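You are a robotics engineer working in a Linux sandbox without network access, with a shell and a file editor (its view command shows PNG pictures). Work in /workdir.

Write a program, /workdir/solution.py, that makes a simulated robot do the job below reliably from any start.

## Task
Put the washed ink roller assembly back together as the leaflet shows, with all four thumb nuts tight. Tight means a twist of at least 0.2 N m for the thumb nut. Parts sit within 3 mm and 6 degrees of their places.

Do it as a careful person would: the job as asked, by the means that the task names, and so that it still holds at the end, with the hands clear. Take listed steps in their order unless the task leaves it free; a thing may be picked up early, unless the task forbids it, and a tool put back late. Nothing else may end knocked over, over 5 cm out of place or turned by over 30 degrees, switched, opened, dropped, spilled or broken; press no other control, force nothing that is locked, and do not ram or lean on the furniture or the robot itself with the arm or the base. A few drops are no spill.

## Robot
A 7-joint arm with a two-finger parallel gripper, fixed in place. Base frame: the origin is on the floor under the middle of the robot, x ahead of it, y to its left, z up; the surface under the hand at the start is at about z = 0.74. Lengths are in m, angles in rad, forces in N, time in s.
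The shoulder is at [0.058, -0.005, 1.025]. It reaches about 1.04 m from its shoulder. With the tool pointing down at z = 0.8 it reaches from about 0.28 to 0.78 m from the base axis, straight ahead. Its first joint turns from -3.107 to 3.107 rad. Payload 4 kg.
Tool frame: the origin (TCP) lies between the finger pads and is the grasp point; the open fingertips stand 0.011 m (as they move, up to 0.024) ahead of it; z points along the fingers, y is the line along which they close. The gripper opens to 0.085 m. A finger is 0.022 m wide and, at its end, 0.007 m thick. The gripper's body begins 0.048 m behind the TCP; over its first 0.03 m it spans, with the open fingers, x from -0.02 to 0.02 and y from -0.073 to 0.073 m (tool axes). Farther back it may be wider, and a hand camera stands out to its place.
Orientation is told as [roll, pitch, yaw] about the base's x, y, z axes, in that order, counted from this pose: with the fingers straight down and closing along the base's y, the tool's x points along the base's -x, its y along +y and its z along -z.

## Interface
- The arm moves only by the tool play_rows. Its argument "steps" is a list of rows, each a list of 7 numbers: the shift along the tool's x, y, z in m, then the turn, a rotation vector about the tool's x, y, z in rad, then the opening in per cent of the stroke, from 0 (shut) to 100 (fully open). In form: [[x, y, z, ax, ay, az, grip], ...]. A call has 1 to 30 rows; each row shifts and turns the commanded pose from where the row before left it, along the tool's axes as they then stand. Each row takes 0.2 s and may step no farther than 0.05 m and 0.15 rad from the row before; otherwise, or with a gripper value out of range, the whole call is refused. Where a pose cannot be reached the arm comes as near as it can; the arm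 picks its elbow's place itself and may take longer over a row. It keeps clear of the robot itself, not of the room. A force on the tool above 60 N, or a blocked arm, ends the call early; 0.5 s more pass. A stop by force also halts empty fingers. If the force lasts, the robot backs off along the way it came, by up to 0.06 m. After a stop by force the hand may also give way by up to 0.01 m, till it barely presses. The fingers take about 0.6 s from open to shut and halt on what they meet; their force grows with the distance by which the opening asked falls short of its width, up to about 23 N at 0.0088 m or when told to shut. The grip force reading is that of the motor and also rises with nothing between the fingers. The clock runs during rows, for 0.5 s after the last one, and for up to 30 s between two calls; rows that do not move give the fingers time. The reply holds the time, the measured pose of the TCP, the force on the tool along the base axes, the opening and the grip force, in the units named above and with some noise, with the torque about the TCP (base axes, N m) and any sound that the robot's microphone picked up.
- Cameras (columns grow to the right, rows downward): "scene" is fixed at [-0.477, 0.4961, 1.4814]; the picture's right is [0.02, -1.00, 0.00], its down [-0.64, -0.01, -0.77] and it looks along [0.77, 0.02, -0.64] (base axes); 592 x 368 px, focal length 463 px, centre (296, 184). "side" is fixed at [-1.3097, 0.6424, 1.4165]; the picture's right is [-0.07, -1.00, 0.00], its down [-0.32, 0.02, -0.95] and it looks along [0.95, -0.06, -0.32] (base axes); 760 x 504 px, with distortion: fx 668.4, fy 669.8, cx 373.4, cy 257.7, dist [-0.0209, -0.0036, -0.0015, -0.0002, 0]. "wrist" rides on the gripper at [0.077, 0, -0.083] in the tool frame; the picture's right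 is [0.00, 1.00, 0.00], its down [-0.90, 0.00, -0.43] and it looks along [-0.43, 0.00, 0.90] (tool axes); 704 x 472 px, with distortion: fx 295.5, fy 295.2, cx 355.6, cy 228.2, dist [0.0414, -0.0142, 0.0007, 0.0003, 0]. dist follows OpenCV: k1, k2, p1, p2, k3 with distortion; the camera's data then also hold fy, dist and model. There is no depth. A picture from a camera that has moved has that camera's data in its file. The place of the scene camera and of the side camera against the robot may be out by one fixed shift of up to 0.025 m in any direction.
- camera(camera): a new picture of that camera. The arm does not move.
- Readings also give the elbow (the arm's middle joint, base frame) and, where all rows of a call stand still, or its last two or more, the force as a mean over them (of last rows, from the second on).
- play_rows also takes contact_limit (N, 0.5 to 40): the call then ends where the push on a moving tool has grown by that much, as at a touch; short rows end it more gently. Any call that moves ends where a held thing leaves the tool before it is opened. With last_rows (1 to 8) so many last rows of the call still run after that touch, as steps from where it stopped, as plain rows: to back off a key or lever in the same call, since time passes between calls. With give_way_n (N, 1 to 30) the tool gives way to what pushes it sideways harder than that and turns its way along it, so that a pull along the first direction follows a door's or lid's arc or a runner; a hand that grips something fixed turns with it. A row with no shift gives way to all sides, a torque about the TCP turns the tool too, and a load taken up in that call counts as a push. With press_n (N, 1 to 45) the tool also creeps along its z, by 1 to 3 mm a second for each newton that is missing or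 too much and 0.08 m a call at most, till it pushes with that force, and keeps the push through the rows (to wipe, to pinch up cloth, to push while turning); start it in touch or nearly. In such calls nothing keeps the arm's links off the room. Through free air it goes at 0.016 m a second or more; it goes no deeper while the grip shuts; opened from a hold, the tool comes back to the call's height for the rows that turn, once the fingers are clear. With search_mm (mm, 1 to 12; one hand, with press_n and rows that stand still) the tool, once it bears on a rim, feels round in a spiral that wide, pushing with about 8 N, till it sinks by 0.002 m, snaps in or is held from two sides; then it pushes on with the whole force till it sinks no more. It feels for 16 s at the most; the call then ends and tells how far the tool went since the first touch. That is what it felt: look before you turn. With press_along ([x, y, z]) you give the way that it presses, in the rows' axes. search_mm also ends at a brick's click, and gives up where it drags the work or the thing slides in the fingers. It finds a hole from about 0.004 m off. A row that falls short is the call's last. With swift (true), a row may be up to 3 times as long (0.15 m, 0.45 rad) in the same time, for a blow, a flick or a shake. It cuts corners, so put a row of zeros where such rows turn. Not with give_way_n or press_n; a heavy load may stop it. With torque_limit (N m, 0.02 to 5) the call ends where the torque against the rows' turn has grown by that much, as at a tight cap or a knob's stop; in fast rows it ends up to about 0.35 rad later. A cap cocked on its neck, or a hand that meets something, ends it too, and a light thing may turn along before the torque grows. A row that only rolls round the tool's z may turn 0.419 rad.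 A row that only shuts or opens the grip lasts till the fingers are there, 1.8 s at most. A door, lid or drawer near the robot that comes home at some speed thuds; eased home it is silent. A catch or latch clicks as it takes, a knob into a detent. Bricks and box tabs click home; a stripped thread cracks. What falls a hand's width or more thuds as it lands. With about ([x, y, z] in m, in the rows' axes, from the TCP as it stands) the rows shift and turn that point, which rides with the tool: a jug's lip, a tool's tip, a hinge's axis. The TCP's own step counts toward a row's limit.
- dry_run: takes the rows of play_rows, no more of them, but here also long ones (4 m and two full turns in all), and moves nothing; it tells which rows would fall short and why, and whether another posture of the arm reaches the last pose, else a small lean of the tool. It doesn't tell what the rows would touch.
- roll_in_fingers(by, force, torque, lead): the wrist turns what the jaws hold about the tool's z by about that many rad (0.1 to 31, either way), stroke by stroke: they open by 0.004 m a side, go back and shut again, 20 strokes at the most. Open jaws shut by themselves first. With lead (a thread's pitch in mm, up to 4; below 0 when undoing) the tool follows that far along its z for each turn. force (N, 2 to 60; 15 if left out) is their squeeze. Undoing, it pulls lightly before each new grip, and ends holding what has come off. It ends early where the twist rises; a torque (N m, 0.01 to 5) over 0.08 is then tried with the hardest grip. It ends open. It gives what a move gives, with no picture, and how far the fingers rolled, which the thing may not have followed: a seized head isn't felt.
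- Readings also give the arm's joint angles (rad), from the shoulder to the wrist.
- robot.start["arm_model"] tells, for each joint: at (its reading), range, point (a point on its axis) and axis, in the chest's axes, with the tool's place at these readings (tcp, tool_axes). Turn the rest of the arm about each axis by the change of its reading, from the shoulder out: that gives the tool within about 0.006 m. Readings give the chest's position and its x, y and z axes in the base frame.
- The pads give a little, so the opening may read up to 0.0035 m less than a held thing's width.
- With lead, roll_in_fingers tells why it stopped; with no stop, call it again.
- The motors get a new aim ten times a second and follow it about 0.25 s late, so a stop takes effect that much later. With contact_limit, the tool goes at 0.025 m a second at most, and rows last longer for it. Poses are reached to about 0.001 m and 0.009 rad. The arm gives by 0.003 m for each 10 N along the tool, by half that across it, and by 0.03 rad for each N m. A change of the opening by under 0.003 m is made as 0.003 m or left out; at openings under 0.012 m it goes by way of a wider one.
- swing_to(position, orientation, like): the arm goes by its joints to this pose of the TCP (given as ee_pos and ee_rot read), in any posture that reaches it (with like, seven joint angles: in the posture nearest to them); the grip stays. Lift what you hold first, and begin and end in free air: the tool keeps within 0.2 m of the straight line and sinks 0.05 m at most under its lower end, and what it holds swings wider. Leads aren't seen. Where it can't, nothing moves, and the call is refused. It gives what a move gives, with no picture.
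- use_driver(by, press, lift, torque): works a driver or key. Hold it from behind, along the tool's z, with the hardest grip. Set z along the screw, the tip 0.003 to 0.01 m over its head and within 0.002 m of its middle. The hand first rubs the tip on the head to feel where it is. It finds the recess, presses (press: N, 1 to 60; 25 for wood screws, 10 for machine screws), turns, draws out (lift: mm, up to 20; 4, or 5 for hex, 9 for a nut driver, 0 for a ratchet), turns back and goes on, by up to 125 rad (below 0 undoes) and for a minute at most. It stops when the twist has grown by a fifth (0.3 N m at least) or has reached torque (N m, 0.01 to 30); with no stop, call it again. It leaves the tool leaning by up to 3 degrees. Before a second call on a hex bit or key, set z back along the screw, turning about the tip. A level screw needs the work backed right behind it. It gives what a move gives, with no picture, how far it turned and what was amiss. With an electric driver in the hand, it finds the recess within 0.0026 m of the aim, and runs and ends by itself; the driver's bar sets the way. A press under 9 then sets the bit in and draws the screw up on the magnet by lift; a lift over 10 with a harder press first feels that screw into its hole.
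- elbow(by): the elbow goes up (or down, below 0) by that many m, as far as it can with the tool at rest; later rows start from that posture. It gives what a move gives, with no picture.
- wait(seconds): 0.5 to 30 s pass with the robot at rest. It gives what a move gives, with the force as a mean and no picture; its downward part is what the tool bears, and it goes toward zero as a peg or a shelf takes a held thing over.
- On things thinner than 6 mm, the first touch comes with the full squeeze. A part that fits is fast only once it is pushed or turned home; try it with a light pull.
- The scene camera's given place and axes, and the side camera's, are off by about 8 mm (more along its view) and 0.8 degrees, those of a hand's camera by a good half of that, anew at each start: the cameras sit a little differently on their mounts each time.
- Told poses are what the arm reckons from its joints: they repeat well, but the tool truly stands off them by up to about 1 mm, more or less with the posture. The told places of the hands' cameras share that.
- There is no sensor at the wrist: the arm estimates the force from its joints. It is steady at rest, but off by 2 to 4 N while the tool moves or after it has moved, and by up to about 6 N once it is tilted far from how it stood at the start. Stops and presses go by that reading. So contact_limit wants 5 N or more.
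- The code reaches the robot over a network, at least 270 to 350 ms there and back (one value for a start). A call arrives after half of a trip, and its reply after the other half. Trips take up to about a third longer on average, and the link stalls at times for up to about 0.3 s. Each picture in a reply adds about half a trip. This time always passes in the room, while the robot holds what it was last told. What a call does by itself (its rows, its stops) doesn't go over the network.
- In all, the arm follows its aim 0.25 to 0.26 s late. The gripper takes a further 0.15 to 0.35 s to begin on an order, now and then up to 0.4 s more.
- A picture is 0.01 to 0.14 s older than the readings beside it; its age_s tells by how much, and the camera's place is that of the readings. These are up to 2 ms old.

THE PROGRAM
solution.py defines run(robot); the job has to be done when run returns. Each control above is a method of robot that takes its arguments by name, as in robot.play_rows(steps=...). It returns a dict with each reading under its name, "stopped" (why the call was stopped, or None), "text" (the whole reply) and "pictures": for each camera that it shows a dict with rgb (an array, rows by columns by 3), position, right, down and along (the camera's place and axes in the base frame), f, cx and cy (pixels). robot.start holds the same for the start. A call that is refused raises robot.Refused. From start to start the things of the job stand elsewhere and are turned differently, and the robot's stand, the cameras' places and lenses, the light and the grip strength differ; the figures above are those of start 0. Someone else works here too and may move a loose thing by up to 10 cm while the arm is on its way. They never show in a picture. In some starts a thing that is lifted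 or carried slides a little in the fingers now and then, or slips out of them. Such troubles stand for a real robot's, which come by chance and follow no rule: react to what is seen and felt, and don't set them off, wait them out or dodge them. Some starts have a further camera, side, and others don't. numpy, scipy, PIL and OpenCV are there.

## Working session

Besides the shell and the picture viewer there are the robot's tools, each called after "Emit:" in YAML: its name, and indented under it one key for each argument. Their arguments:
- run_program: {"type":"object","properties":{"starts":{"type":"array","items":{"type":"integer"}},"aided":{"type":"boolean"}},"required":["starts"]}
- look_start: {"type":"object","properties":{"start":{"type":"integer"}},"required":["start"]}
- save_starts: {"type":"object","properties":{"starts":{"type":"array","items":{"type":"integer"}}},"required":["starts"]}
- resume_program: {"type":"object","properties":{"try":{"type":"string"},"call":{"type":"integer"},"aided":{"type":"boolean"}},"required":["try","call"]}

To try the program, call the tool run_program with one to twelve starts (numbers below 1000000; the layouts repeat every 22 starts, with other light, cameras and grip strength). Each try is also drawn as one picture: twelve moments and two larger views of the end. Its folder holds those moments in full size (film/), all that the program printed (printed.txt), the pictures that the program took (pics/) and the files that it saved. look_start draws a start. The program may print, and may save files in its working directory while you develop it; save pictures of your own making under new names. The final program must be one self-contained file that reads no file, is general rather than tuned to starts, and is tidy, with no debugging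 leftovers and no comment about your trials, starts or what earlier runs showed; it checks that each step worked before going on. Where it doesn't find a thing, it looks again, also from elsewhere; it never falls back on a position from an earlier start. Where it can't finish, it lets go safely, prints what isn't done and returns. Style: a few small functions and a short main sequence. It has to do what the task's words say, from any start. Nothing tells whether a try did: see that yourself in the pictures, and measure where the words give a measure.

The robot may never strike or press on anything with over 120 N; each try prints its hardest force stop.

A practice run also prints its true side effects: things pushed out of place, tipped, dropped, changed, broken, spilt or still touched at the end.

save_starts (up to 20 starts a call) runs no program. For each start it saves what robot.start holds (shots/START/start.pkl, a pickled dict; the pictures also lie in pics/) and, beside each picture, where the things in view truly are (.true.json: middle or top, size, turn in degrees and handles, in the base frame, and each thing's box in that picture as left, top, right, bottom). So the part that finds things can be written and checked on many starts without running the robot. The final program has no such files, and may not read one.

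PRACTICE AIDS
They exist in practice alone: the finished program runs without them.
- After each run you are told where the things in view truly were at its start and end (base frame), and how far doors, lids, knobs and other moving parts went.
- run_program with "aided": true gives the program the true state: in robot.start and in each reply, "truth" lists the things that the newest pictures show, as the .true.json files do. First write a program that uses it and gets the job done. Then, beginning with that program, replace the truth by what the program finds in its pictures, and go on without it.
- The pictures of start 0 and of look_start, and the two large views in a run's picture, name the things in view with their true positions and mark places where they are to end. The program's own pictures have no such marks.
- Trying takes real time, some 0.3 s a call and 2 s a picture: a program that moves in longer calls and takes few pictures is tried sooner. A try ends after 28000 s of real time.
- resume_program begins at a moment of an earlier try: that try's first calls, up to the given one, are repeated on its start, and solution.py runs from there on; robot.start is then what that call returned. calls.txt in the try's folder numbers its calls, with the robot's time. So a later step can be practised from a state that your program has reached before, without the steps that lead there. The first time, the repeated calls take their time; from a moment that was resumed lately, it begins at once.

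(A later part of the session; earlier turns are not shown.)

```bash
cd /workdir; cat src/a_geometry.py src/b_kinds.py
```

```text
"""Reassemble the ink roller unit in the order of its leaflet.

Edge models of the parts are matched to the hand camera's pictures. Every part is looked at before
it is gripped, measured again in the fingers over the frame, felt into its seat and then checked.
"""
from contextlib import suppress
from dataclasses import dataclass, replace
from functools import cached_property, lru_cache
from itertools import groupby, product
from typing import NamedTuple

import cv2
import numpy as np
from scipy.spatial import ConvexHull
from scipy.spatial.transform import Rotation

MM = 0.001
DEG = np.pi / 180
TABLE_Z = 0.74                           # first guess; measured with the frame
SHOULDER = np.array([0.06, 0.0, 1.025])
UPPER_ARM, FOREARM, WRIST_TO_TCP = 0.421, 0.314, 0.31
LONGEST_REACH = 0.724                    # from the shoulder to the wrist
FINGERS_DOWN = np.diag([-1.0, 1.0, -1.0])
CAMERA_PLACE, CAMERA_AXIS = np.array([0.077, 0, -0.083]), np.array([-0.43, 0, 0.9])
UP = np.array([0.0, 0.0, 1.0])
STROKE = 0.085                           # the gripper's widest opening
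PAD = 0.011                              # half a finger's width
THIN = 0.0025                            # an opening under which the fingers are empty
PLAY = 0.010                             # how much wider than a thing the fingers open
DEEP = 30                                # how far below a toppled thing's top the fingertips may go, mm
DRAG = 0.06                              # how far a thing is drawn to get it clear of others
HOVER = 0.065                            # how far the hand stands back to look at a thing
CLEAR = 0.112                            # height over the table that clears the frame wherever it stands
PITCHES = (0, -10, 10, -20, 20, -32, 32, -45, 45, -56, 56)      # leans of the hand to try, degrees
SLANTS = 12                              # how many directions of edges a search tells apart
RUNG, RUNGS = 6, 16                      # the step of a search in height, mm, and how many it takes
SURE = 0.4                               # a match that counts as found
PLAIN = 0.5                              # a match that needs no comparing with others
LIKELY = 0.3                             # a match that will do where a thing is expected
FAINT = 0.2                              # a match that is worth a closer look
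TIGHT = 0.2                              # the twist that each nut has to take, N m

inv = np.linalg.inv


class Trouble(Exception):
    """A step that cannot be finished."""


# ---------------------------------------------------------------- poses

def pose(xyz=(0, 0, 0), turn=(0, 0, 0)):
    """A 4 x 4 pose from a position and a rotation vector or matrix."""
    out = np.eye(4)
    out[:3, 3] = xyz
    out[:3, :3] = turn if np.ndim(turn) == 2 else Rotation.from_rotvec(turn).as_matrix()
    return out


def spin(axis, angle):
    return pose(turn=np.eye(3)[axis] * angle)


def raised(place, height):
    return pose((0, 0, height)) @ place


def backed(tool, distance):
    return tool @ pose((0, 0, -distance))


def apply(place, points):
    return points @ place[:3, :3].T + place[:3, 3]


def rotvec(place):
    return Rotation.from_matrix(place[:3, :3]).as_rotvec()


def unit(vectors):
    return vectors / (np.linalg.norm(vectors, axis=-1, keepdims=True) + 1e-12)


def apart(a, b):
    return np.linalg.norm(a[:3, 3] - b[:3, 3])


def angle_between(a, b):
    return np.arccos(np.clip(unit(a) @ unit(b), -1, 1))


def tilt_of(place):
    return angle_between(place[:3, 2], UP)


def upright_axis(place):
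    """Which of a pose's axes stands most nearly up or down, as a mask."""
    return np.arange(3) == np.abs(place[2, :3]).argmax()


def squared(place):
    """A pose turned the short way until that axis stands straight."""
    axis = place[:3, :3] @ (upright_axis(place) * np.sign(place[2, :3]))
    return pose(place[:3, 3], unit(np.cross(axis, UP)) * angle_between(axis, UP)) @ pose(turn=place[:3, :3])


# ---------------------------------------------------------------- shapes (sizes in mm)

def prism(outline, low, high, axis=2):
    """A convex outline drawn out along an axis: its planes, and its edges with their two normals."""
    flat = np.array(outline, float) * MM
    if np.linalg.det([flat[1] - flat[0], flat[2] - flat[1]]) < 0:
        flat = flat[::-1]
    low, high = sorted((low * MM, high * MM))
    bottom, top = (np.roll(np.c_[flat, np.full(len(flat), z)], axis + 1, 1) for z in (low, high))
    up = np.eye(3)[axis]
    sides = unit(np.cross(np.roll(top, -1, 0) - top, up))
    planes = np.r_[np.c_[sides, (sides * top).sum(1)], [[*up, high], [*-up, -low]]]
    edges = []
    for i, side in enumerate(sides):
        j = (i + 1) % len(sides)
        edges += [(top[i], top[j], side, up), (bottom[i], bottom[j], side, -up),
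                  (bottom[j], top[j], side, sides[j])]
    return planes, edges


def box(x0, x1, y0, y1, z0, z1):
    return prism([(x0, y0), (x1, y0), (x1, y1), (x0, y1)], z0, z1)


def circle(radius, x=0, y=0, corners=24):
    angles = np.arange(corners) * 2 * np.pi / corners
    return np.c_[x + radius * np.cos(angles), y + radius * np.sin(angles)]


def rounded(half_x, half_y, radius):
    arcs = [(np.sign(np.cos(a)), np.sign(np.sin(a)), a) for a in (np.arange(16) + 0.5) * np.pi / 8]
    return [(i * (half_x - radius) + radius * np.cos(a) / 0.98, j * (half_y - radius) + radius * np.sin(a) / 0.98)
            for i, j, a in arcs]


def marking(outline, height):
    """The edges of an outline that lies in an upward face, such as the rim of a hole."""
    return [(a, b, -side, up) for a, b, side, up in prism(outline, 0, height)[1][::3]]


def hole(radius, x, height):
    """The two rims of a hole that goes right through."""
    top = marking(circle(radius, x, 0, 12), height)
    return top + [(a * (1, 1, 0), b * (1, 1, 0), side, -up) for a, b, side, up in top]


class Shape:
    """A union of prisms, with points every `step` mm along the edges that show on it."""

    def __init__(self, prisms, step, marks=()):
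        self.planes = np.vstack([planes for planes, _ in prisms])
        self.first = np.cumsum([0] + [len(planes) for planes, _ in prisms[:-1]])
        rows = self._sample([edge for _, edges in prisms for edge in edges], step)
        filled = sum(self.distance(rows[:, 0] + 0.05 * MM * (i * rows[:, 2] + j * rows[:, 3])) < 0
                     for i, j in ((1, 1), (1, -1), (-1, 1)))
        rows = rows[filled % 2 == 0]
        if marks:
            rows = np.r_[rows, self._sample(marks, step)]
        self.points, self.tangents, self.face_a, self.face_b = rows.transpose(1, 0, 2)
        self.smooth = (self.face_a * self.face_b).sum(1) > 0.8
        self.size = np.linalg.norm(self.points, axis=1).max()
        spread = self.points[:, :2] / np.abs(self.points[:, :2]).max(0)
        self.side = np.c_[spread, -spread].argmax(1)

    @staticmethod
    def _sample(edges, step):
        rows = []
        for a, b, face_a, face_b in edges:
            count = max(1, round(np.linalg.norm(b - a) / (step * MM)))
            rows += [(a + (b - a) * (k + 0.5) / count, unit(b - a), face_a, face_b) for k in range(count)]
        return np.array(rows)

    @property
    def middle(self):
        return (self.points.min(0) + self.points.max(0)) / 2

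    def distance(self, points):
        """How far points lie outside (never overrated); below 0 inside."""
        outside = points @ self.planes[:, :3].T - self.planes[:, 3]
        return np.maximum.reduceat(outside, self.first, axis=1).min(1)

    def hides(self, points, eye, grown):
        """Which of the points this shape, grown by a margin, hides from the eye."""
        slope = (eye - points) @ self.planes[:, :3].T + 1e-12
        crossing = (self.planes[:, 3] + grown - points @ self.planes[:, :3].T) / slope
        enter = np.maximum.reduceat(np.where(slope < 0, crossing, 0), self.first, axis=1)
        leave = np.minimum.reduceat(np.where(slope > 0, crossing, 1), self.first, axis=1)
        return (np.maximum(enter, 0) < leave).any(1)

    def shows(self, eye):
        """Which of its edge points show to the eye."""
        sight = eye - self.points
        outline = (sight * self.face_a).sum(1) * (sight * self.face_b).sum(1) < 0
        seen = outline | ~self.smooth
        seen[seen] = ~self.hides(self.points[seen], eye, -0.15 * MM)
        return seen


SIDES = (-1, 1)
CORNERS = list(product(SIDES, SIDES))
PLATE_TOP, SLOT_FLOOR, WALL_TOP, BAR_TOP, STUD_TOP = 14, 41, 77, 87, 98.5
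WALL_X, SLOT_Y, STUD_Y = 72, 29, 56
NOTCHES_Y, NOTCH_Z = (-75, 0, 75), 29       # where the rollers' axes lie in the rack


def frame_shape():
    parts = [box(-99.6, 99.6, -74.6, 74.6, 0, PLATE_TOP)]
    for i in SIDES:
        parts += [box(66 * i, 78 * i, -68, 68, PLATE_TOP, SLOT_FLOOR),
                  box(-29, 29, 29.6 * i, 33.3 * i, PLATE_TOP, 19), box(51.3 * i, 55 * i, -18, 18, PLATE_TOP, 19)]
    for i, j in CORNERS:
        parts += [box(66 * i, 78 * i, 10.5 * j, 18.5 * j, SLOT_FLOOR, WALL_TOP),
                  box(66 * i, 78 * i, 39.5 * j, 68 * j, SLOT_FLOOR, WALL_TOP),
                  prism(circle(3, WALL_X * i, STUD_Y * j, 12), WALL_TOP, STUD_TOP)]
    return Shape(parts, 4)


def bearing_shape(floor):
    parts = [box(-9.5, 9.5, -5.5, 5.5, 0, floor)] + [box(-9.5, 9.5, 5.5 * j, 10 * j, 0, 36) for j in SIDES]
    return Shape(parts + [box(6.5 * i, 9.5 * i, 10 * j, 13 * j, 0, 36) for i, j in CORNERS], 2)


def roller_shape(radius):
    return Shape([prism(circle(radius), -59.7, 59.7, axis=0), prism(circle(5, corners=16), -87.7, 87.7, axis=0)], 4)


def pan_bulk():
    ends = [box(48.5 * i, 50 * i, -28, 28, 0, 16) for i in SIDES]
    return Shape([box(-50, 50, -28, 28, 0, 1.5), *ends, *(box(-50, 50, 26.5 * j, 28 * j, 0, 16) for j in SIDES)], 6)


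def bar_shape():
    return Shape([box(-68, 68, -9, 9, 0, 10)], 3, [edge for i in SIDES for edge in hole(4, STUD_Y * i, 10)])


def nut_shape():
    return Shape([prism(circle(13.5), 5, 14), prism(circle(8, corners=16), 0, 5)], 3, hole(3.3, 0, 14))


def rack_shape():
    return Shape([box(-84, 84, -110, 110, 0, 6)] + [box(67 * i, 77 * i, -110, 110, 6, 31) for i in SIDES], 5)


def leaflet_shape():
    """A sheet that leans back by 30 degrees, with its printed rules and, counting thrice, its dark panel."""
    up, across, face = np.array([0.5, 0, 0.866]), np.array([0, 1.0, 0]), np.array([-0.866, 0, 0.5])
    level = [(s, -202, 202) for s in (11.5, 100, 188, 276)] + [(s, -147, -55) for s in (14, 83)] * 3
    rising = [(y, 11.5, 276) for y in (-202, 0, 202)] + [(y, 14, 83) for y in (-147, -55)] * 3
    rules = [((s * up + a * across) * MM, (s * up + b * across) * MM, up, face) for s, a, b in level]
    rules += [((a * up + y * across) * MM, (b * up + y * across) * MM, across, face) for y, a, b in rising]
    return Shape([prism([(2.6, 1.5), (261.5, 151), (260.5, 153), (1.6, 3.5)], -210, 210, axis=1)], 8, rules)


def tip_ahead(opening):
    """How far the fingertips stand ahead of the TCP; they swing forward as they shut."""
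    return np.sqrt(0.0575 ** 2 - (opening / 2 - 0.0057) ** 2) - 0.033


@lru_cache(maxsize=None)
def hand_shape(opening_mm, whole=False):
    """The fingers in the tool frame; if whole, also the wrist, the camera and the box behind it."""
    half, tip = opening_mm / 2, tip_ahead(opening_mm * MM) / MM
    swing = np.arccos((half - 5.7) / 57.5) - 0.99
    y, z = 30.6 + 31.7 * np.cos(swing), -83.5 + 31.7 * np.sin(swing)     # the outer knuckle
    pad = [(half, tip), (half + 7.5, tip), (half + 15, tip - 38), (half, tip - 38)]
    outer = [(half, tip - 37), (half + 30, tip - 44), (y + 9, z + 4), (y + 6, z - 8), (30, -95), (0, -95)]
    inner = [(half, tip - 41), (half + 13, tip - 38), (half + 17, tip - 47), (24, -84), (4, -80)]
    parts = [box(-36, 36, -36, 36, -110, -64)]
    for j, (outline, side) in product(SIDES, ((pad, 11), (outer, 14), (inner, 20))):
        parts.append(prism(np.array(outline)[ConvexHull(outline).vertices] * (j, 1), -side, side, axis=0))
    if whole:
        parts += [prism(circle(48, corners=10), -360, -95), box(40, 112, -26, 26, -140, -70),
                  box(-78, -30, -32, 32, -150, -85)]
    return Shape(parts, 7)


# ---------------------------------------------------------------- the things of the job

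@dataclass(eq=False)
class Kind:
    name: str
    shape: Shape                # what it looks like
    bulk: Shape                 # what the hand keeps clear of
    colour: str
    cell: float                 # grid of the search over the table, mm
    count: int = 1
    levels: tuple = ()          # heights of the edges that this search uses, if there are several, mm
    turns: tuple = ()           # the turns about x and y of its other lies, degrees
    rolls: tuple = (0,)         # the turns about x and about y to try where it may lean on something
    tilts: tuple = range(-45, 46, 11)
    across: int = 1             # its axis along which the fingers close to fit it
    depth: float = 0            # how far below its top the fingertips go, mm
    makeshift: tuple = ((9, 0), (5, 0))     # other depths, and offsets from its middle, to carry it by, mm
    askew: float = 0.25         # how far the fingers may turn it as they shut to fit it, rad
    pitch: float = 22           # how far the hand may lean while it fits it, degrees
    entry: float = 0            # height over its seat at which it can first meet something, mm
    drop: float = 0             # height over its seat from which it slides home by itself, mm

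    def resting(self, roll, tilt):
        """Its pose on a level surface after these turns."""
        turn = spin(1, tilt * DEG) @ spin(0, roll * DEG)
        return pose(np.r_[-apply(turn, self.bulk.middle)[:2], -apply(turn, self.bulk.points)[:, 2].min()]) @ turn

    @cached_property
    def lies(self):
        """The poses in which it can be put on the table, the most upright first; from a slant it falls upright."""
        return [self.resting(*turn) for turn in ((0, 0), *self.turns)]

    @cached_property
    def leanings(self):
        """The poses in which it can have come to rest on other things."""
        return [self.resting(*turn) for turn in sorted({(0, 0), *self.turns, *product(self.rolls, self.tilts)})]


@dataclass(eq=False)
class Thing:
    kind: Kind
    pose: np.ndarray
    seat: np.ndarray = None     # its place in the frame, once it is there


def width_of(kind, hold):
    """How wide a thing is between the fingers, given its pose in the tool frame."""
    return np.ptp(apply(hold, kind.bulk.points)[:, 1])


def opening_for(kind, hold):
    """How far the fingers open to pass a thing that may lie askew between them."""
    x, y, _ = np.abs(apply(hold, kind.bulk.points)).T
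    return 2 * y[x < max(PAD, x.min()) + 4 * MM].max() + PLAY


def block(half_x, half_y, low, high):
    return Shape([box(-half_x, half_x, -half_y, half_y, low, high)], 6)


SLANTED, ON_EDGE, END_OVER_END = ((50, 0), (-50, 0)), ((90, 0), (-90, 0)), ((0, 90), (0, -90), (0, 180))


def bearing_kind(name, floor, colour, count):
    return Kind(name, bearing_shape(floor), block(9.5, 13, 0, 36), colour, 1.5, count,
                turns=(*ON_EDGE, *END_OVER_END), rolls=range(0, 360, 30), tilts=range(-60, 61, 30),
                across=0, depth=20, entry=36, drop=10)


def roller_kind(name, radius, colour, count, entry, drop):
    shape = roller_shape(radius)
    return Kind(name, shape, shape, colour, 3, count, depth=radius + 7, askew=0, entry=entry, drop=drop,
                makeshift=tuple(product([radius + 7], (22, -22, 44, -44))))


FRAME = Kind('roller frame', frame_shape(), frame_shape(), 'green', 4, levels=(PLATE_TOP, WALL_TOP))
LEAFLET = Kind('leaflet', leaflet_shape(), Shape([prism([(0, 0), (262, 151), (0, 190)], -210, 210, axis=1)], 12),
               'any', 6, levels=(6, 87, 163, 239, 261))
RACK = Kind('rack', rack_shape(), rack_shape(), 'wood', 4, levels=(6, 31))
PAN = Kind('drip pan', Shape([prism(rounded(50, 28, 6), 0, 16)], 4, marking(rounded(48.5, 26.5, 4.5), 16)),
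           pan_bulk(), 'grey', 2.5, turns=(*SLANTED, *ON_EDGE, *END_OVER_END), rolls=range(0, 360, 20),
           depth=9, entry=5)
BRONZE = bearing_kind('bronze bearing', 6, 'bronze', 4)
NYLON = bearing_kind('nylon bearing', 24, 'grey', 2)
RUBBER = roller_kind('rubber roller', 18, 'blue', 2, entry=30, drop=6)
COPPER = roller_kind('copper roller', 15, 'copper', 1, entry=12, drop=10)
BAR = Kind('keeper bar', bar_shape(), block(68, 9, 0, 10), 'dark', 2.5, 2,
           turns=(*SLANTED, (90, 0)), rolls=range(-60, 91, 30), depth=8, askew=0.75, entry=21.5, drop=12,
           makeshift=tuple(product((9, 5), (0, 40, -40))))
NUT = Kind('thumb nut', nut_shape(), Shape([prism(circle(13, corners=12), 0, 14)], 6), 'brass', 1.5, 4,
           turns=((0, 30), (0, -30), *END_OVER_END), tilts=range(0, 360, 20), depth=10, pitch=33, entry=5.5)
KINDS = (FRAME, LEAFLET, RACK, RUBBER, COPPER, PAN, BAR, BRONZE, NYLON, NUT)
ROLLERS = (RUBBER, COPPER)

NUT_TRAVEL, THREAD_LEAD = 6, 1      # how far a nut runs down its stud, in all and in one turn, mm


def usual_lie(kind):
    return pose((0, 0, NOTCH_Z * MM)) if kind in ROLLERS else pose()


def round_from_above(kind, place):
    return kind is NUT and upright_axis(place)[2]


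def seat_at(x, y, z, yaw=0):
    return pose(np.array([x, y, z]) * MM, (0, 0, yaw))


STEPS = ([(PAN, seat_at(0, 0, PLATE_TOP))]
         + [(BRONZE, seat_at(WALL_X * i, SLOT_Y * j, SLOT_FLOOR)) for i, j in CORNERS]
         + [(NYLON, seat_at(WALL_X * i, 0, SLOT_FLOOR)) for i in SIDES]
         + [(RUBBER, seat_at(0, SLOT_Y * j, 52)) for j in SIDES]
         + [(COPPER, seat_at(0, 0, 70.2))]
         + [(BAR, seat_at(WALL_X * i, 0, WALL_TOP, np.pi / 2)) for i in SIDES]
         + [(NUT, seat_at(WALL_X * i, STUD_Y * j, BAR_TOP + NUT_TRAVEL)) for i, j in CORNERS])
```

```bash
cd /workdir; cat src/c_vision.py
```

```text
# ---------------------------------------------------------------- seeing

def told_pose(picture):
    u, _, vt = np.linalg.svd(np.array([picture['right'], picture['down'], picture['along']]).T)
    return pose(picture['position'], u @ vt)


class Mount:
    """How the hand camera sits on the tool, and how its told pose differs from the tool's readings."""

    def __init__(self, picture, tool):
        self.told = inv(tool) @ told_pose(picture)      # its told pose on the tool
        self.shift = pose()                             # from its told poses to the readings, in the base frame
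        self.error = pose()                             # from its told pose to its true one, in its own axes
        self.rows = []
        self.note(picture, tool)

    def note(self, picture, tool):
        """Part the camera's told offset from the tool into what turns with the hand and what does not."""
        self.rows += list(np.c_[tool[:3, :3], -np.eye(3, 2), picture['position'] - tool[:3, 3]])
        rows = np.array(self.rows)
        self.told[:3, 3], self.shift[:2, 3] = np.split(np.linalg.lstsq(rows[:, :5], rows[:, 5], rcond=None)[0], [3])


class View:
    """A picture of the hand camera, with its pose and its edges."""

    def __init__(self, picture, mount, opening):
        self.mount, self.told = mount, told_pose(picture)
        self.focal = np.array([picture['f'], picture.get('fy', picture['f'])])
        self.centre = np.array([picture['cx'], picture['cy']]) - 0.5
        self.lens = picture.get('dist', np.zeros(5))
        self.fingers = hand_shape(round(opening / MM))
        self.image = cv2.GaussianBlur(picture['rgb'].astype(np.float32), (0, 0), 0.7)
        pixels = self.image[::6, ::6].reshape(-1, 3)
        light = pixels.sum(1)
        self.white = np.median(pixels[light >= np.percentile(light, 70)], axis=0)
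        dx, dy = (cv2.Sobel(self.image, -1, i, 1 - i, scale=1 / 8) for i in (1, 0))
        edges = np.dstack([(dx * dx).sum(2), (dy * dy).sum(2), (dx * dy).sum(2)])
        power = edges[..., 0] + edges[..., 1]
        self.grain = max(4.0, 4 * np.sqrt(np.median(power)))
        self.edges = edges / (power + self.grain ** 2)[..., None]

    @property
    def tool(self):
        return self.mount.shift @ self.told @ inv(self.mount.told)

    @property
    def camera(self):
        return self.mount.shift @ self.told @ self.mount.error

    def project(self, points):
        seen = apply(inv(self.camera), points)
        x, y = np.clip(seen[..., :2] / np.maximum(seen[..., 2:], 1e-3), -2, 2).T
        k1, k2, p1, p2, k3 = self.lens
        r = x * x + y * y
        gain = 1 + r * (k1 + r * (k2 + r * k3))
        bent = np.array([x * gain + 2 * p1 * x * y + p2 * (r + 2 * x * x),
                         y * gain + 2 * p2 * x * y + p1 * (r + 2 * y * y)])
        return bent.T * self.focal + self.centre

    def sees(self, points, others=()):
        """Which points lie in the picture with neither the fingers nor other things before them."""
        pixels = self.project(points)
        seen = ((pixels > 4) & (pixels < np.array(self.image.shape[1::-1]) - 5)).all(1)
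        for shape, place in [(self.fingers, self.tool)] + [(t.kind.shape, t.pose) for t in others]:
            back = inv(place)
            seen[seen] = ~shape.hides(apply(back, points[seen]), apply(back, self.camera[:3, 3]), 0.5 * MM)
        return seen


def sample(image, pixels):
    pixels = pixels.astype(np.float32)
    return cv2.remap(image, pixels[..., 0], pixels[..., 1], cv2.INTER_LINEAR)


def visible_edges(view, shape, place, others):
    """The indices of a shape's edge points that a view shows."""
    shown = np.flatnonzero(shape.shows(apply(inv(place), view.camera[:3, 3])))
    return shown[view.sees(apply(place, shape.points[shown]), others)]


def edge_pixels(view, shape, place, index):
    """Edge points in the base frame, their pixels and the edges' normals in the picture."""
    points = apply(place, shape.points[index])
    pixels = view.project(points)
    along = unit(view.project(points + 0.1 * MM * shape.tangents[index] @ place[:3, :3].T) - pixels)
    return points, pixels, along[:, ::-1] * (1, -1)


def nearest_edges(view, pixels, normals, reach):
    """For each pixel the offset of the likeliest edge along its normal, and that edge's strength."""
    steps = np.arange(-reach - 1, reach + 1.01, 0.25)
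    lines = pixels[:, None] + steps[:, None] * normals[:, None]
    along = (normals[:, ::-1] * (1, -1))[:, None]
    profile = sum(sample(view.image, lines + k * along) for k in (-1, 0, 1)) / 3
    slope, steps = np.linalg.norm(profile[:, 6:] - profile[:, :-6], axis=2) / 1.5, steps[3:-3]
    peaks = np.where((slope[:, 1:-1] >= slope[:, :-2]) & (slope[:, 1:-1] > slope[:, 2:]), slope[:, 1:-1], 0)
    best = (np.sqrt(peaks) * np.exp(-1.4 * (steps[1:-1] / reach) ** 2)).argmax(1)
    power = peaks[np.arange(len(best)), best] ** 2
    return steps[best + 1], power / (power + view.grain ** 2)


def fit(shape, place, views, slack, others=(), reaches=(5, 3, 2, 1.5), mount_slack=None):
    """Move a shape until its edges meet those of the views.

    `slack` tells how far it may shift along and turn about its own axes. With `mount_slack` the
    camera's seat on the hand is found along with it.
    """
    spread = np.r_[slack, np.zeros(6) if mount_slack is None else mount_slack] + 1e-7
    moved = np.zeros(12)
    for reach in reaches:
        rows, offsets, weights = [], [], []
        for view in views:
            index = visible_edges(view, shape, place, others)
            if len(index) < 8:
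                continue
            points, pixels, normals = edge_pixels(view, shape, place, index)
            offset, strength = nearest_edges(view, pixels, normals, reach)
            pull = np.stack([((view.project(points + 0.1 * MM * axis) - pixels) * normals).sum(1)
                             for axis in np.eye(3)], axis=1) / (0.1 * MM)
            own, lens = pull @ place[:3, :3], -pull @ view.camera[:3, :3]
            rows.append(np.c_[own, np.cross(shape.points[index], own),
                              lens, np.cross(apply(inv(view.camera), points), lens)])
            offsets.append(offset)
            weights.append(strength)
        if not rows:
            break
        rows, offsets, weights = np.vstack(rows), np.concatenate(offsets), np.concatenate(weights)
        step = np.zeros(12)
        for scale in (1.0, 0.5, 0.3, 0.3):
            weighted = rows.T * weights / (1 + ((offsets - rows @ step) / (scale * reach)) ** 2)
            step = np.linalg.solve(weighted @ rows + np.diag(spread ** -2.0), weighted @ offsets - moved / spread ** 2)
        moved += step
        place = place @ pose(step[:3], step[3:6])
        if mount_slack is not None:
            views[0].mount.error = views[0].mount.error @ pose(step[6:9], step[9:])
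    return place


def has_colour(name, view, pixels):
    """Which of these colours in a view are those of the named material."""
    shares = pixels / view.white + 1e-3
    red, green, blue = np.moveaxis(shares / shares.sum(-1, keepdims=True), -1, 0)
    light = shares.mean(-1)
    plain = (np.abs(red - blue) < 0.09) & (np.abs(green - red) < 0.04)
    warm, yellow = red - blue > 0.1, (green - blue) / np.maximum(red - blue, 0.1)
    return {'any': light > 0, 'green': green - red > 0.04, 'blue': blue - red > 0.12, 'wood': warm,
            'copper': warm & (yellow < 0.44), 'bronze': warm & (yellow > 0.53), 'brass': warm & (yellow > 0.6),
            'grey': plain & (light > 0.35),
            'dark': (light < 0.65) & (np.ptp(shares, axis=-1) < 0.03 + 0.15 * light)}[name]


def edge_scores(view, shape, place, index):
    """How well each of these edge points meets an edge that runs the same way, from 0 to 1."""
    _, pixels, normals = edge_pixels(view, shape, place, index)
    offset, _ = nearest_edges(view, pixels, normals, 2)
    xx, yy, xy = sample(view.edges, (pixels + offset[:, None] * normals)[None])[0].T
    nx, ny = normals.T
    return np.maximum((xx - yy) * (nx * nx - ny * ny) + 4 * xy * nx * ny, 0) * np.exp(-0.5 * offset ** 2)


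def right_way_round(kind, place, views, others):
    """This pose or the one turned end for end, judged by the edges in which the two differ."""
    shape, centred = kind.shape, pose(kind.bulk.middle)
    flip = centred @ spin(0, np.pi) @ inv(centred)
    telling = np.linalg.norm(shape.points[:, None] - apply(flip, shape.points), axis=2).min(1) > 1.5 * MM

    def merit(way):
        seen = [(view, visible_edges(view, shape, way, others)) for view in views]
        scores = [edge_scores(view, shape, way, index)[telling[index]] for view, index in seen if len(index)]
        return np.concatenate([[SURE] * 4, *scores]).mean()

    return max(sorted((place, place @ flip), key=tilt_of), key=merit)


def match(kind, place, views, others=()):
    """How well a thing at this pose explains the views on each of its four sides, from 0 to 1."""
    shape, scores, sides, colours = kind.shape, [], [], []
    for view in views:
        index = visible_edges(view, shape, place, others)
        if len(index) < 8:
            continue
        scores.append(edge_scores(view, shape, place, index))
        sides.append(shape.side[index])
        inner = shape.points[index] - 1.5 * MM * (shape.face_a[index] + shape.face_b[index])
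        colours.append(has_colour(kind.colour, view, sample(view.image, view.project(apply(place, inner))[None])[0]))
    if not scores or np.concatenate(colours).mean() <= (0.55 if kind.colour in ('grey', 'dark') else 0.3):
        return 0.0
    sides = np.concatenate(sides)
    means = (np.bincount(sides, np.concatenate(scores), 4) + 0.7) / (np.bincount(sides, minlength=4) + 2)
    return float(np.prod(means) ** 0.25)


def edges_near(colour, view):
    """A view's edges, those far from a colour weakened."""
    coloured = has_colour(colour, view, view.image).astype(np.float32)
    near = cv2.dilate(cv2.erode(coloured, np.ones((3, 3))), np.ones((9, 9)))
    return view.edges * (0.25 + 0.75 * near[..., None])


def edge_map(views, edges, grid, height, others):
    """The views' edges as they would lie on a level plane, with one layer for each of the slants."""
    size, cell = len(grid), grid[0, 1, 0] - grid[0, 0, 0]
    coarse = np.dstack([cv2.resize(grid, (size // 4, size // 4)), np.full((size // 4, size // 4), height)])
    total, weight = np.zeros((size, size, 2), np.float32), np.full((size, size), 0.3, np.float32)
    for view, shown in zip(views, edges):
        seen = view.sees(coarse.reshape(-1, 3), others).reshape(coarse.shape[:2]).astype(np.float32)
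        seen *= np.minimum(1, (0.4 / np.linalg.norm(coarse - view.camera[:3, 3], axis=2)) ** 3)
        seen, pixels = (cv2.resize(a.astype(np.float32), (size, size)) for a in (seen, view.project(coarse)))
        (uy, vy), (ux, vx) = (g.transpose(2, 0, 1) for g in np.gradient(pixels, axis=(0, 1)))
        blur = 0.45 * cell * view.focal[0] / (view.camera[2, 3] - height + 0.03)
        xx, yy, xy = sample(cv2.GaussianBlur(shown, (0, 0), max(blur, 0.3)), pixels).transpose(2, 0, 1)
        a = xx * ux * ux + 2 * xy * ux * vx + yy * vx * vx
        b = xx * uy * uy + 2 * xy * uy * vy + yy * vy * vy
        c = xx * ux * uy + xy * (ux * vy + uy * vx) + yy * vx * vy
        total += np.dstack([b - a, -2 * c]) * (seen * (xx + yy) / (a + b + 1e-9))[..., None]
        weight += seen
    doubled = np.arange(SLANTS) * 2 * np.pi / SLANTS
    layers = (total * 50 / weight[..., None]) @ np.float32([np.cos(doubled), np.sin(doubled)])
    return layers.round().astype(np.int16).transpose(2, 0, 1)


def template(kind, lie, exact):
    """A resting thing's edges from above: their places as complex numbers, their slants, and their heights in mm.

    Unless `exact`, only the edges near its chief levels are kept.
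    """
    shape = kind.shape
    shown = shape.shows(apply(inv(lie), np.array([0.02, 0.03, 5.0]))) & (np.abs(shape.tangents @ lie[2, :3]) < 0.9)
    points, tangents = apply(lie, shape.points[shown]), shape.tangents[shown] @ lie[:3, :3].T
    heights = points[:, 2] / MM
    levels = np.arange(0, 200, RUNG) if exact else np.array(kind.levels or [np.percentile(heights, 60)])
    gaps = np.abs(heights[:, None] - levels)
    used = np.flatnonzero(gaps.min(1) < 6)[::2 if exact else 1]
    return points[used, :2] @ (1, 1j), np.angle(tangents[used, :2] @ (1, 1j)), levels[gaps.argmin(1)[used]]


def sweep(kind, lies, views, middle, half, others, count, rungs=1):
    """The likeliest poses of a thing within a square on the table, or so many rungs over it, the best first."""
    cell = kind.cell * MM * (1.5 if rungs > 1 and half > 0.05 else 1)
    rim = int(kind.shape.size / cell) + 2
    ticks = (np.arange(4 * int((half / cell + rim) / 2)) - rim) * cell - half
    grid, inner = np.dstack(np.meshgrid(middle[0] + ticks, middle[1] + ticks)), len(ticks) - 2 * rim
    edges = [edges_near(kind.colour, view) for view in views]
    layer = lru_cache(None)(lambda level: edge_map(views, edges, grid, middle[2] + level * MM, others))
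    ladder = lru_cache(None)(lambda level: np.stack([layer(level + RUNG * k) for k in range(rungs)], axis=1))
    found = []
    for lie in lies:
        spots, slants, levels = template(kind, lie, rungs > 1)
        turns = 1 if kind is NUT and abs(lie[2, 2]) > 0.99 else int(2 * np.abs(spots).max() / cell) + 4
        yaws = np.arctan2(middle[1], middle[0]) + (np.arange(turns) / turns - 0.5) * np.pi
        scores = np.zeros((turns, rungs, inner, inner), np.int16)
        for yaw, score in zip(yaws, scores):
            cells = np.round(spots * np.exp(1j * yaw) / cell) + rim * (1 + 1j)
            layers = np.round((slants + yaw) * SLANTS / np.pi) % SLANTS
            for x, y, slant, level in zip(*np.int64([cells.real, cells.imag, layers]).tolist(), levels):
                score += ladder(level)[slant, :, y:y + inner, x:x + inner]
        top = scores.max(axis=(0, 1))
        peaks = np.argwhere((top == cv2.dilate(top, np.ones((9, 9)))) & (top > 0.3 * top.max()))
        for y, x in peaks[np.argsort(-top[tuple(peaks.T)])[:count // len(lies) + 2]]:
            turn, rung = divmod(scores[..., y, x].argmax(), rungs)
            place = pose((*grid[y + rim, x + rim], middle[2] + rung * RUNG * MM), (0, 0, yaws[turn])) @ lie
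            found.append((top[y, x] / (len(spots) + 10), place))
    return [place for _, place in sorted(found, key=lambda pair: -pair[0])[:count]]
```

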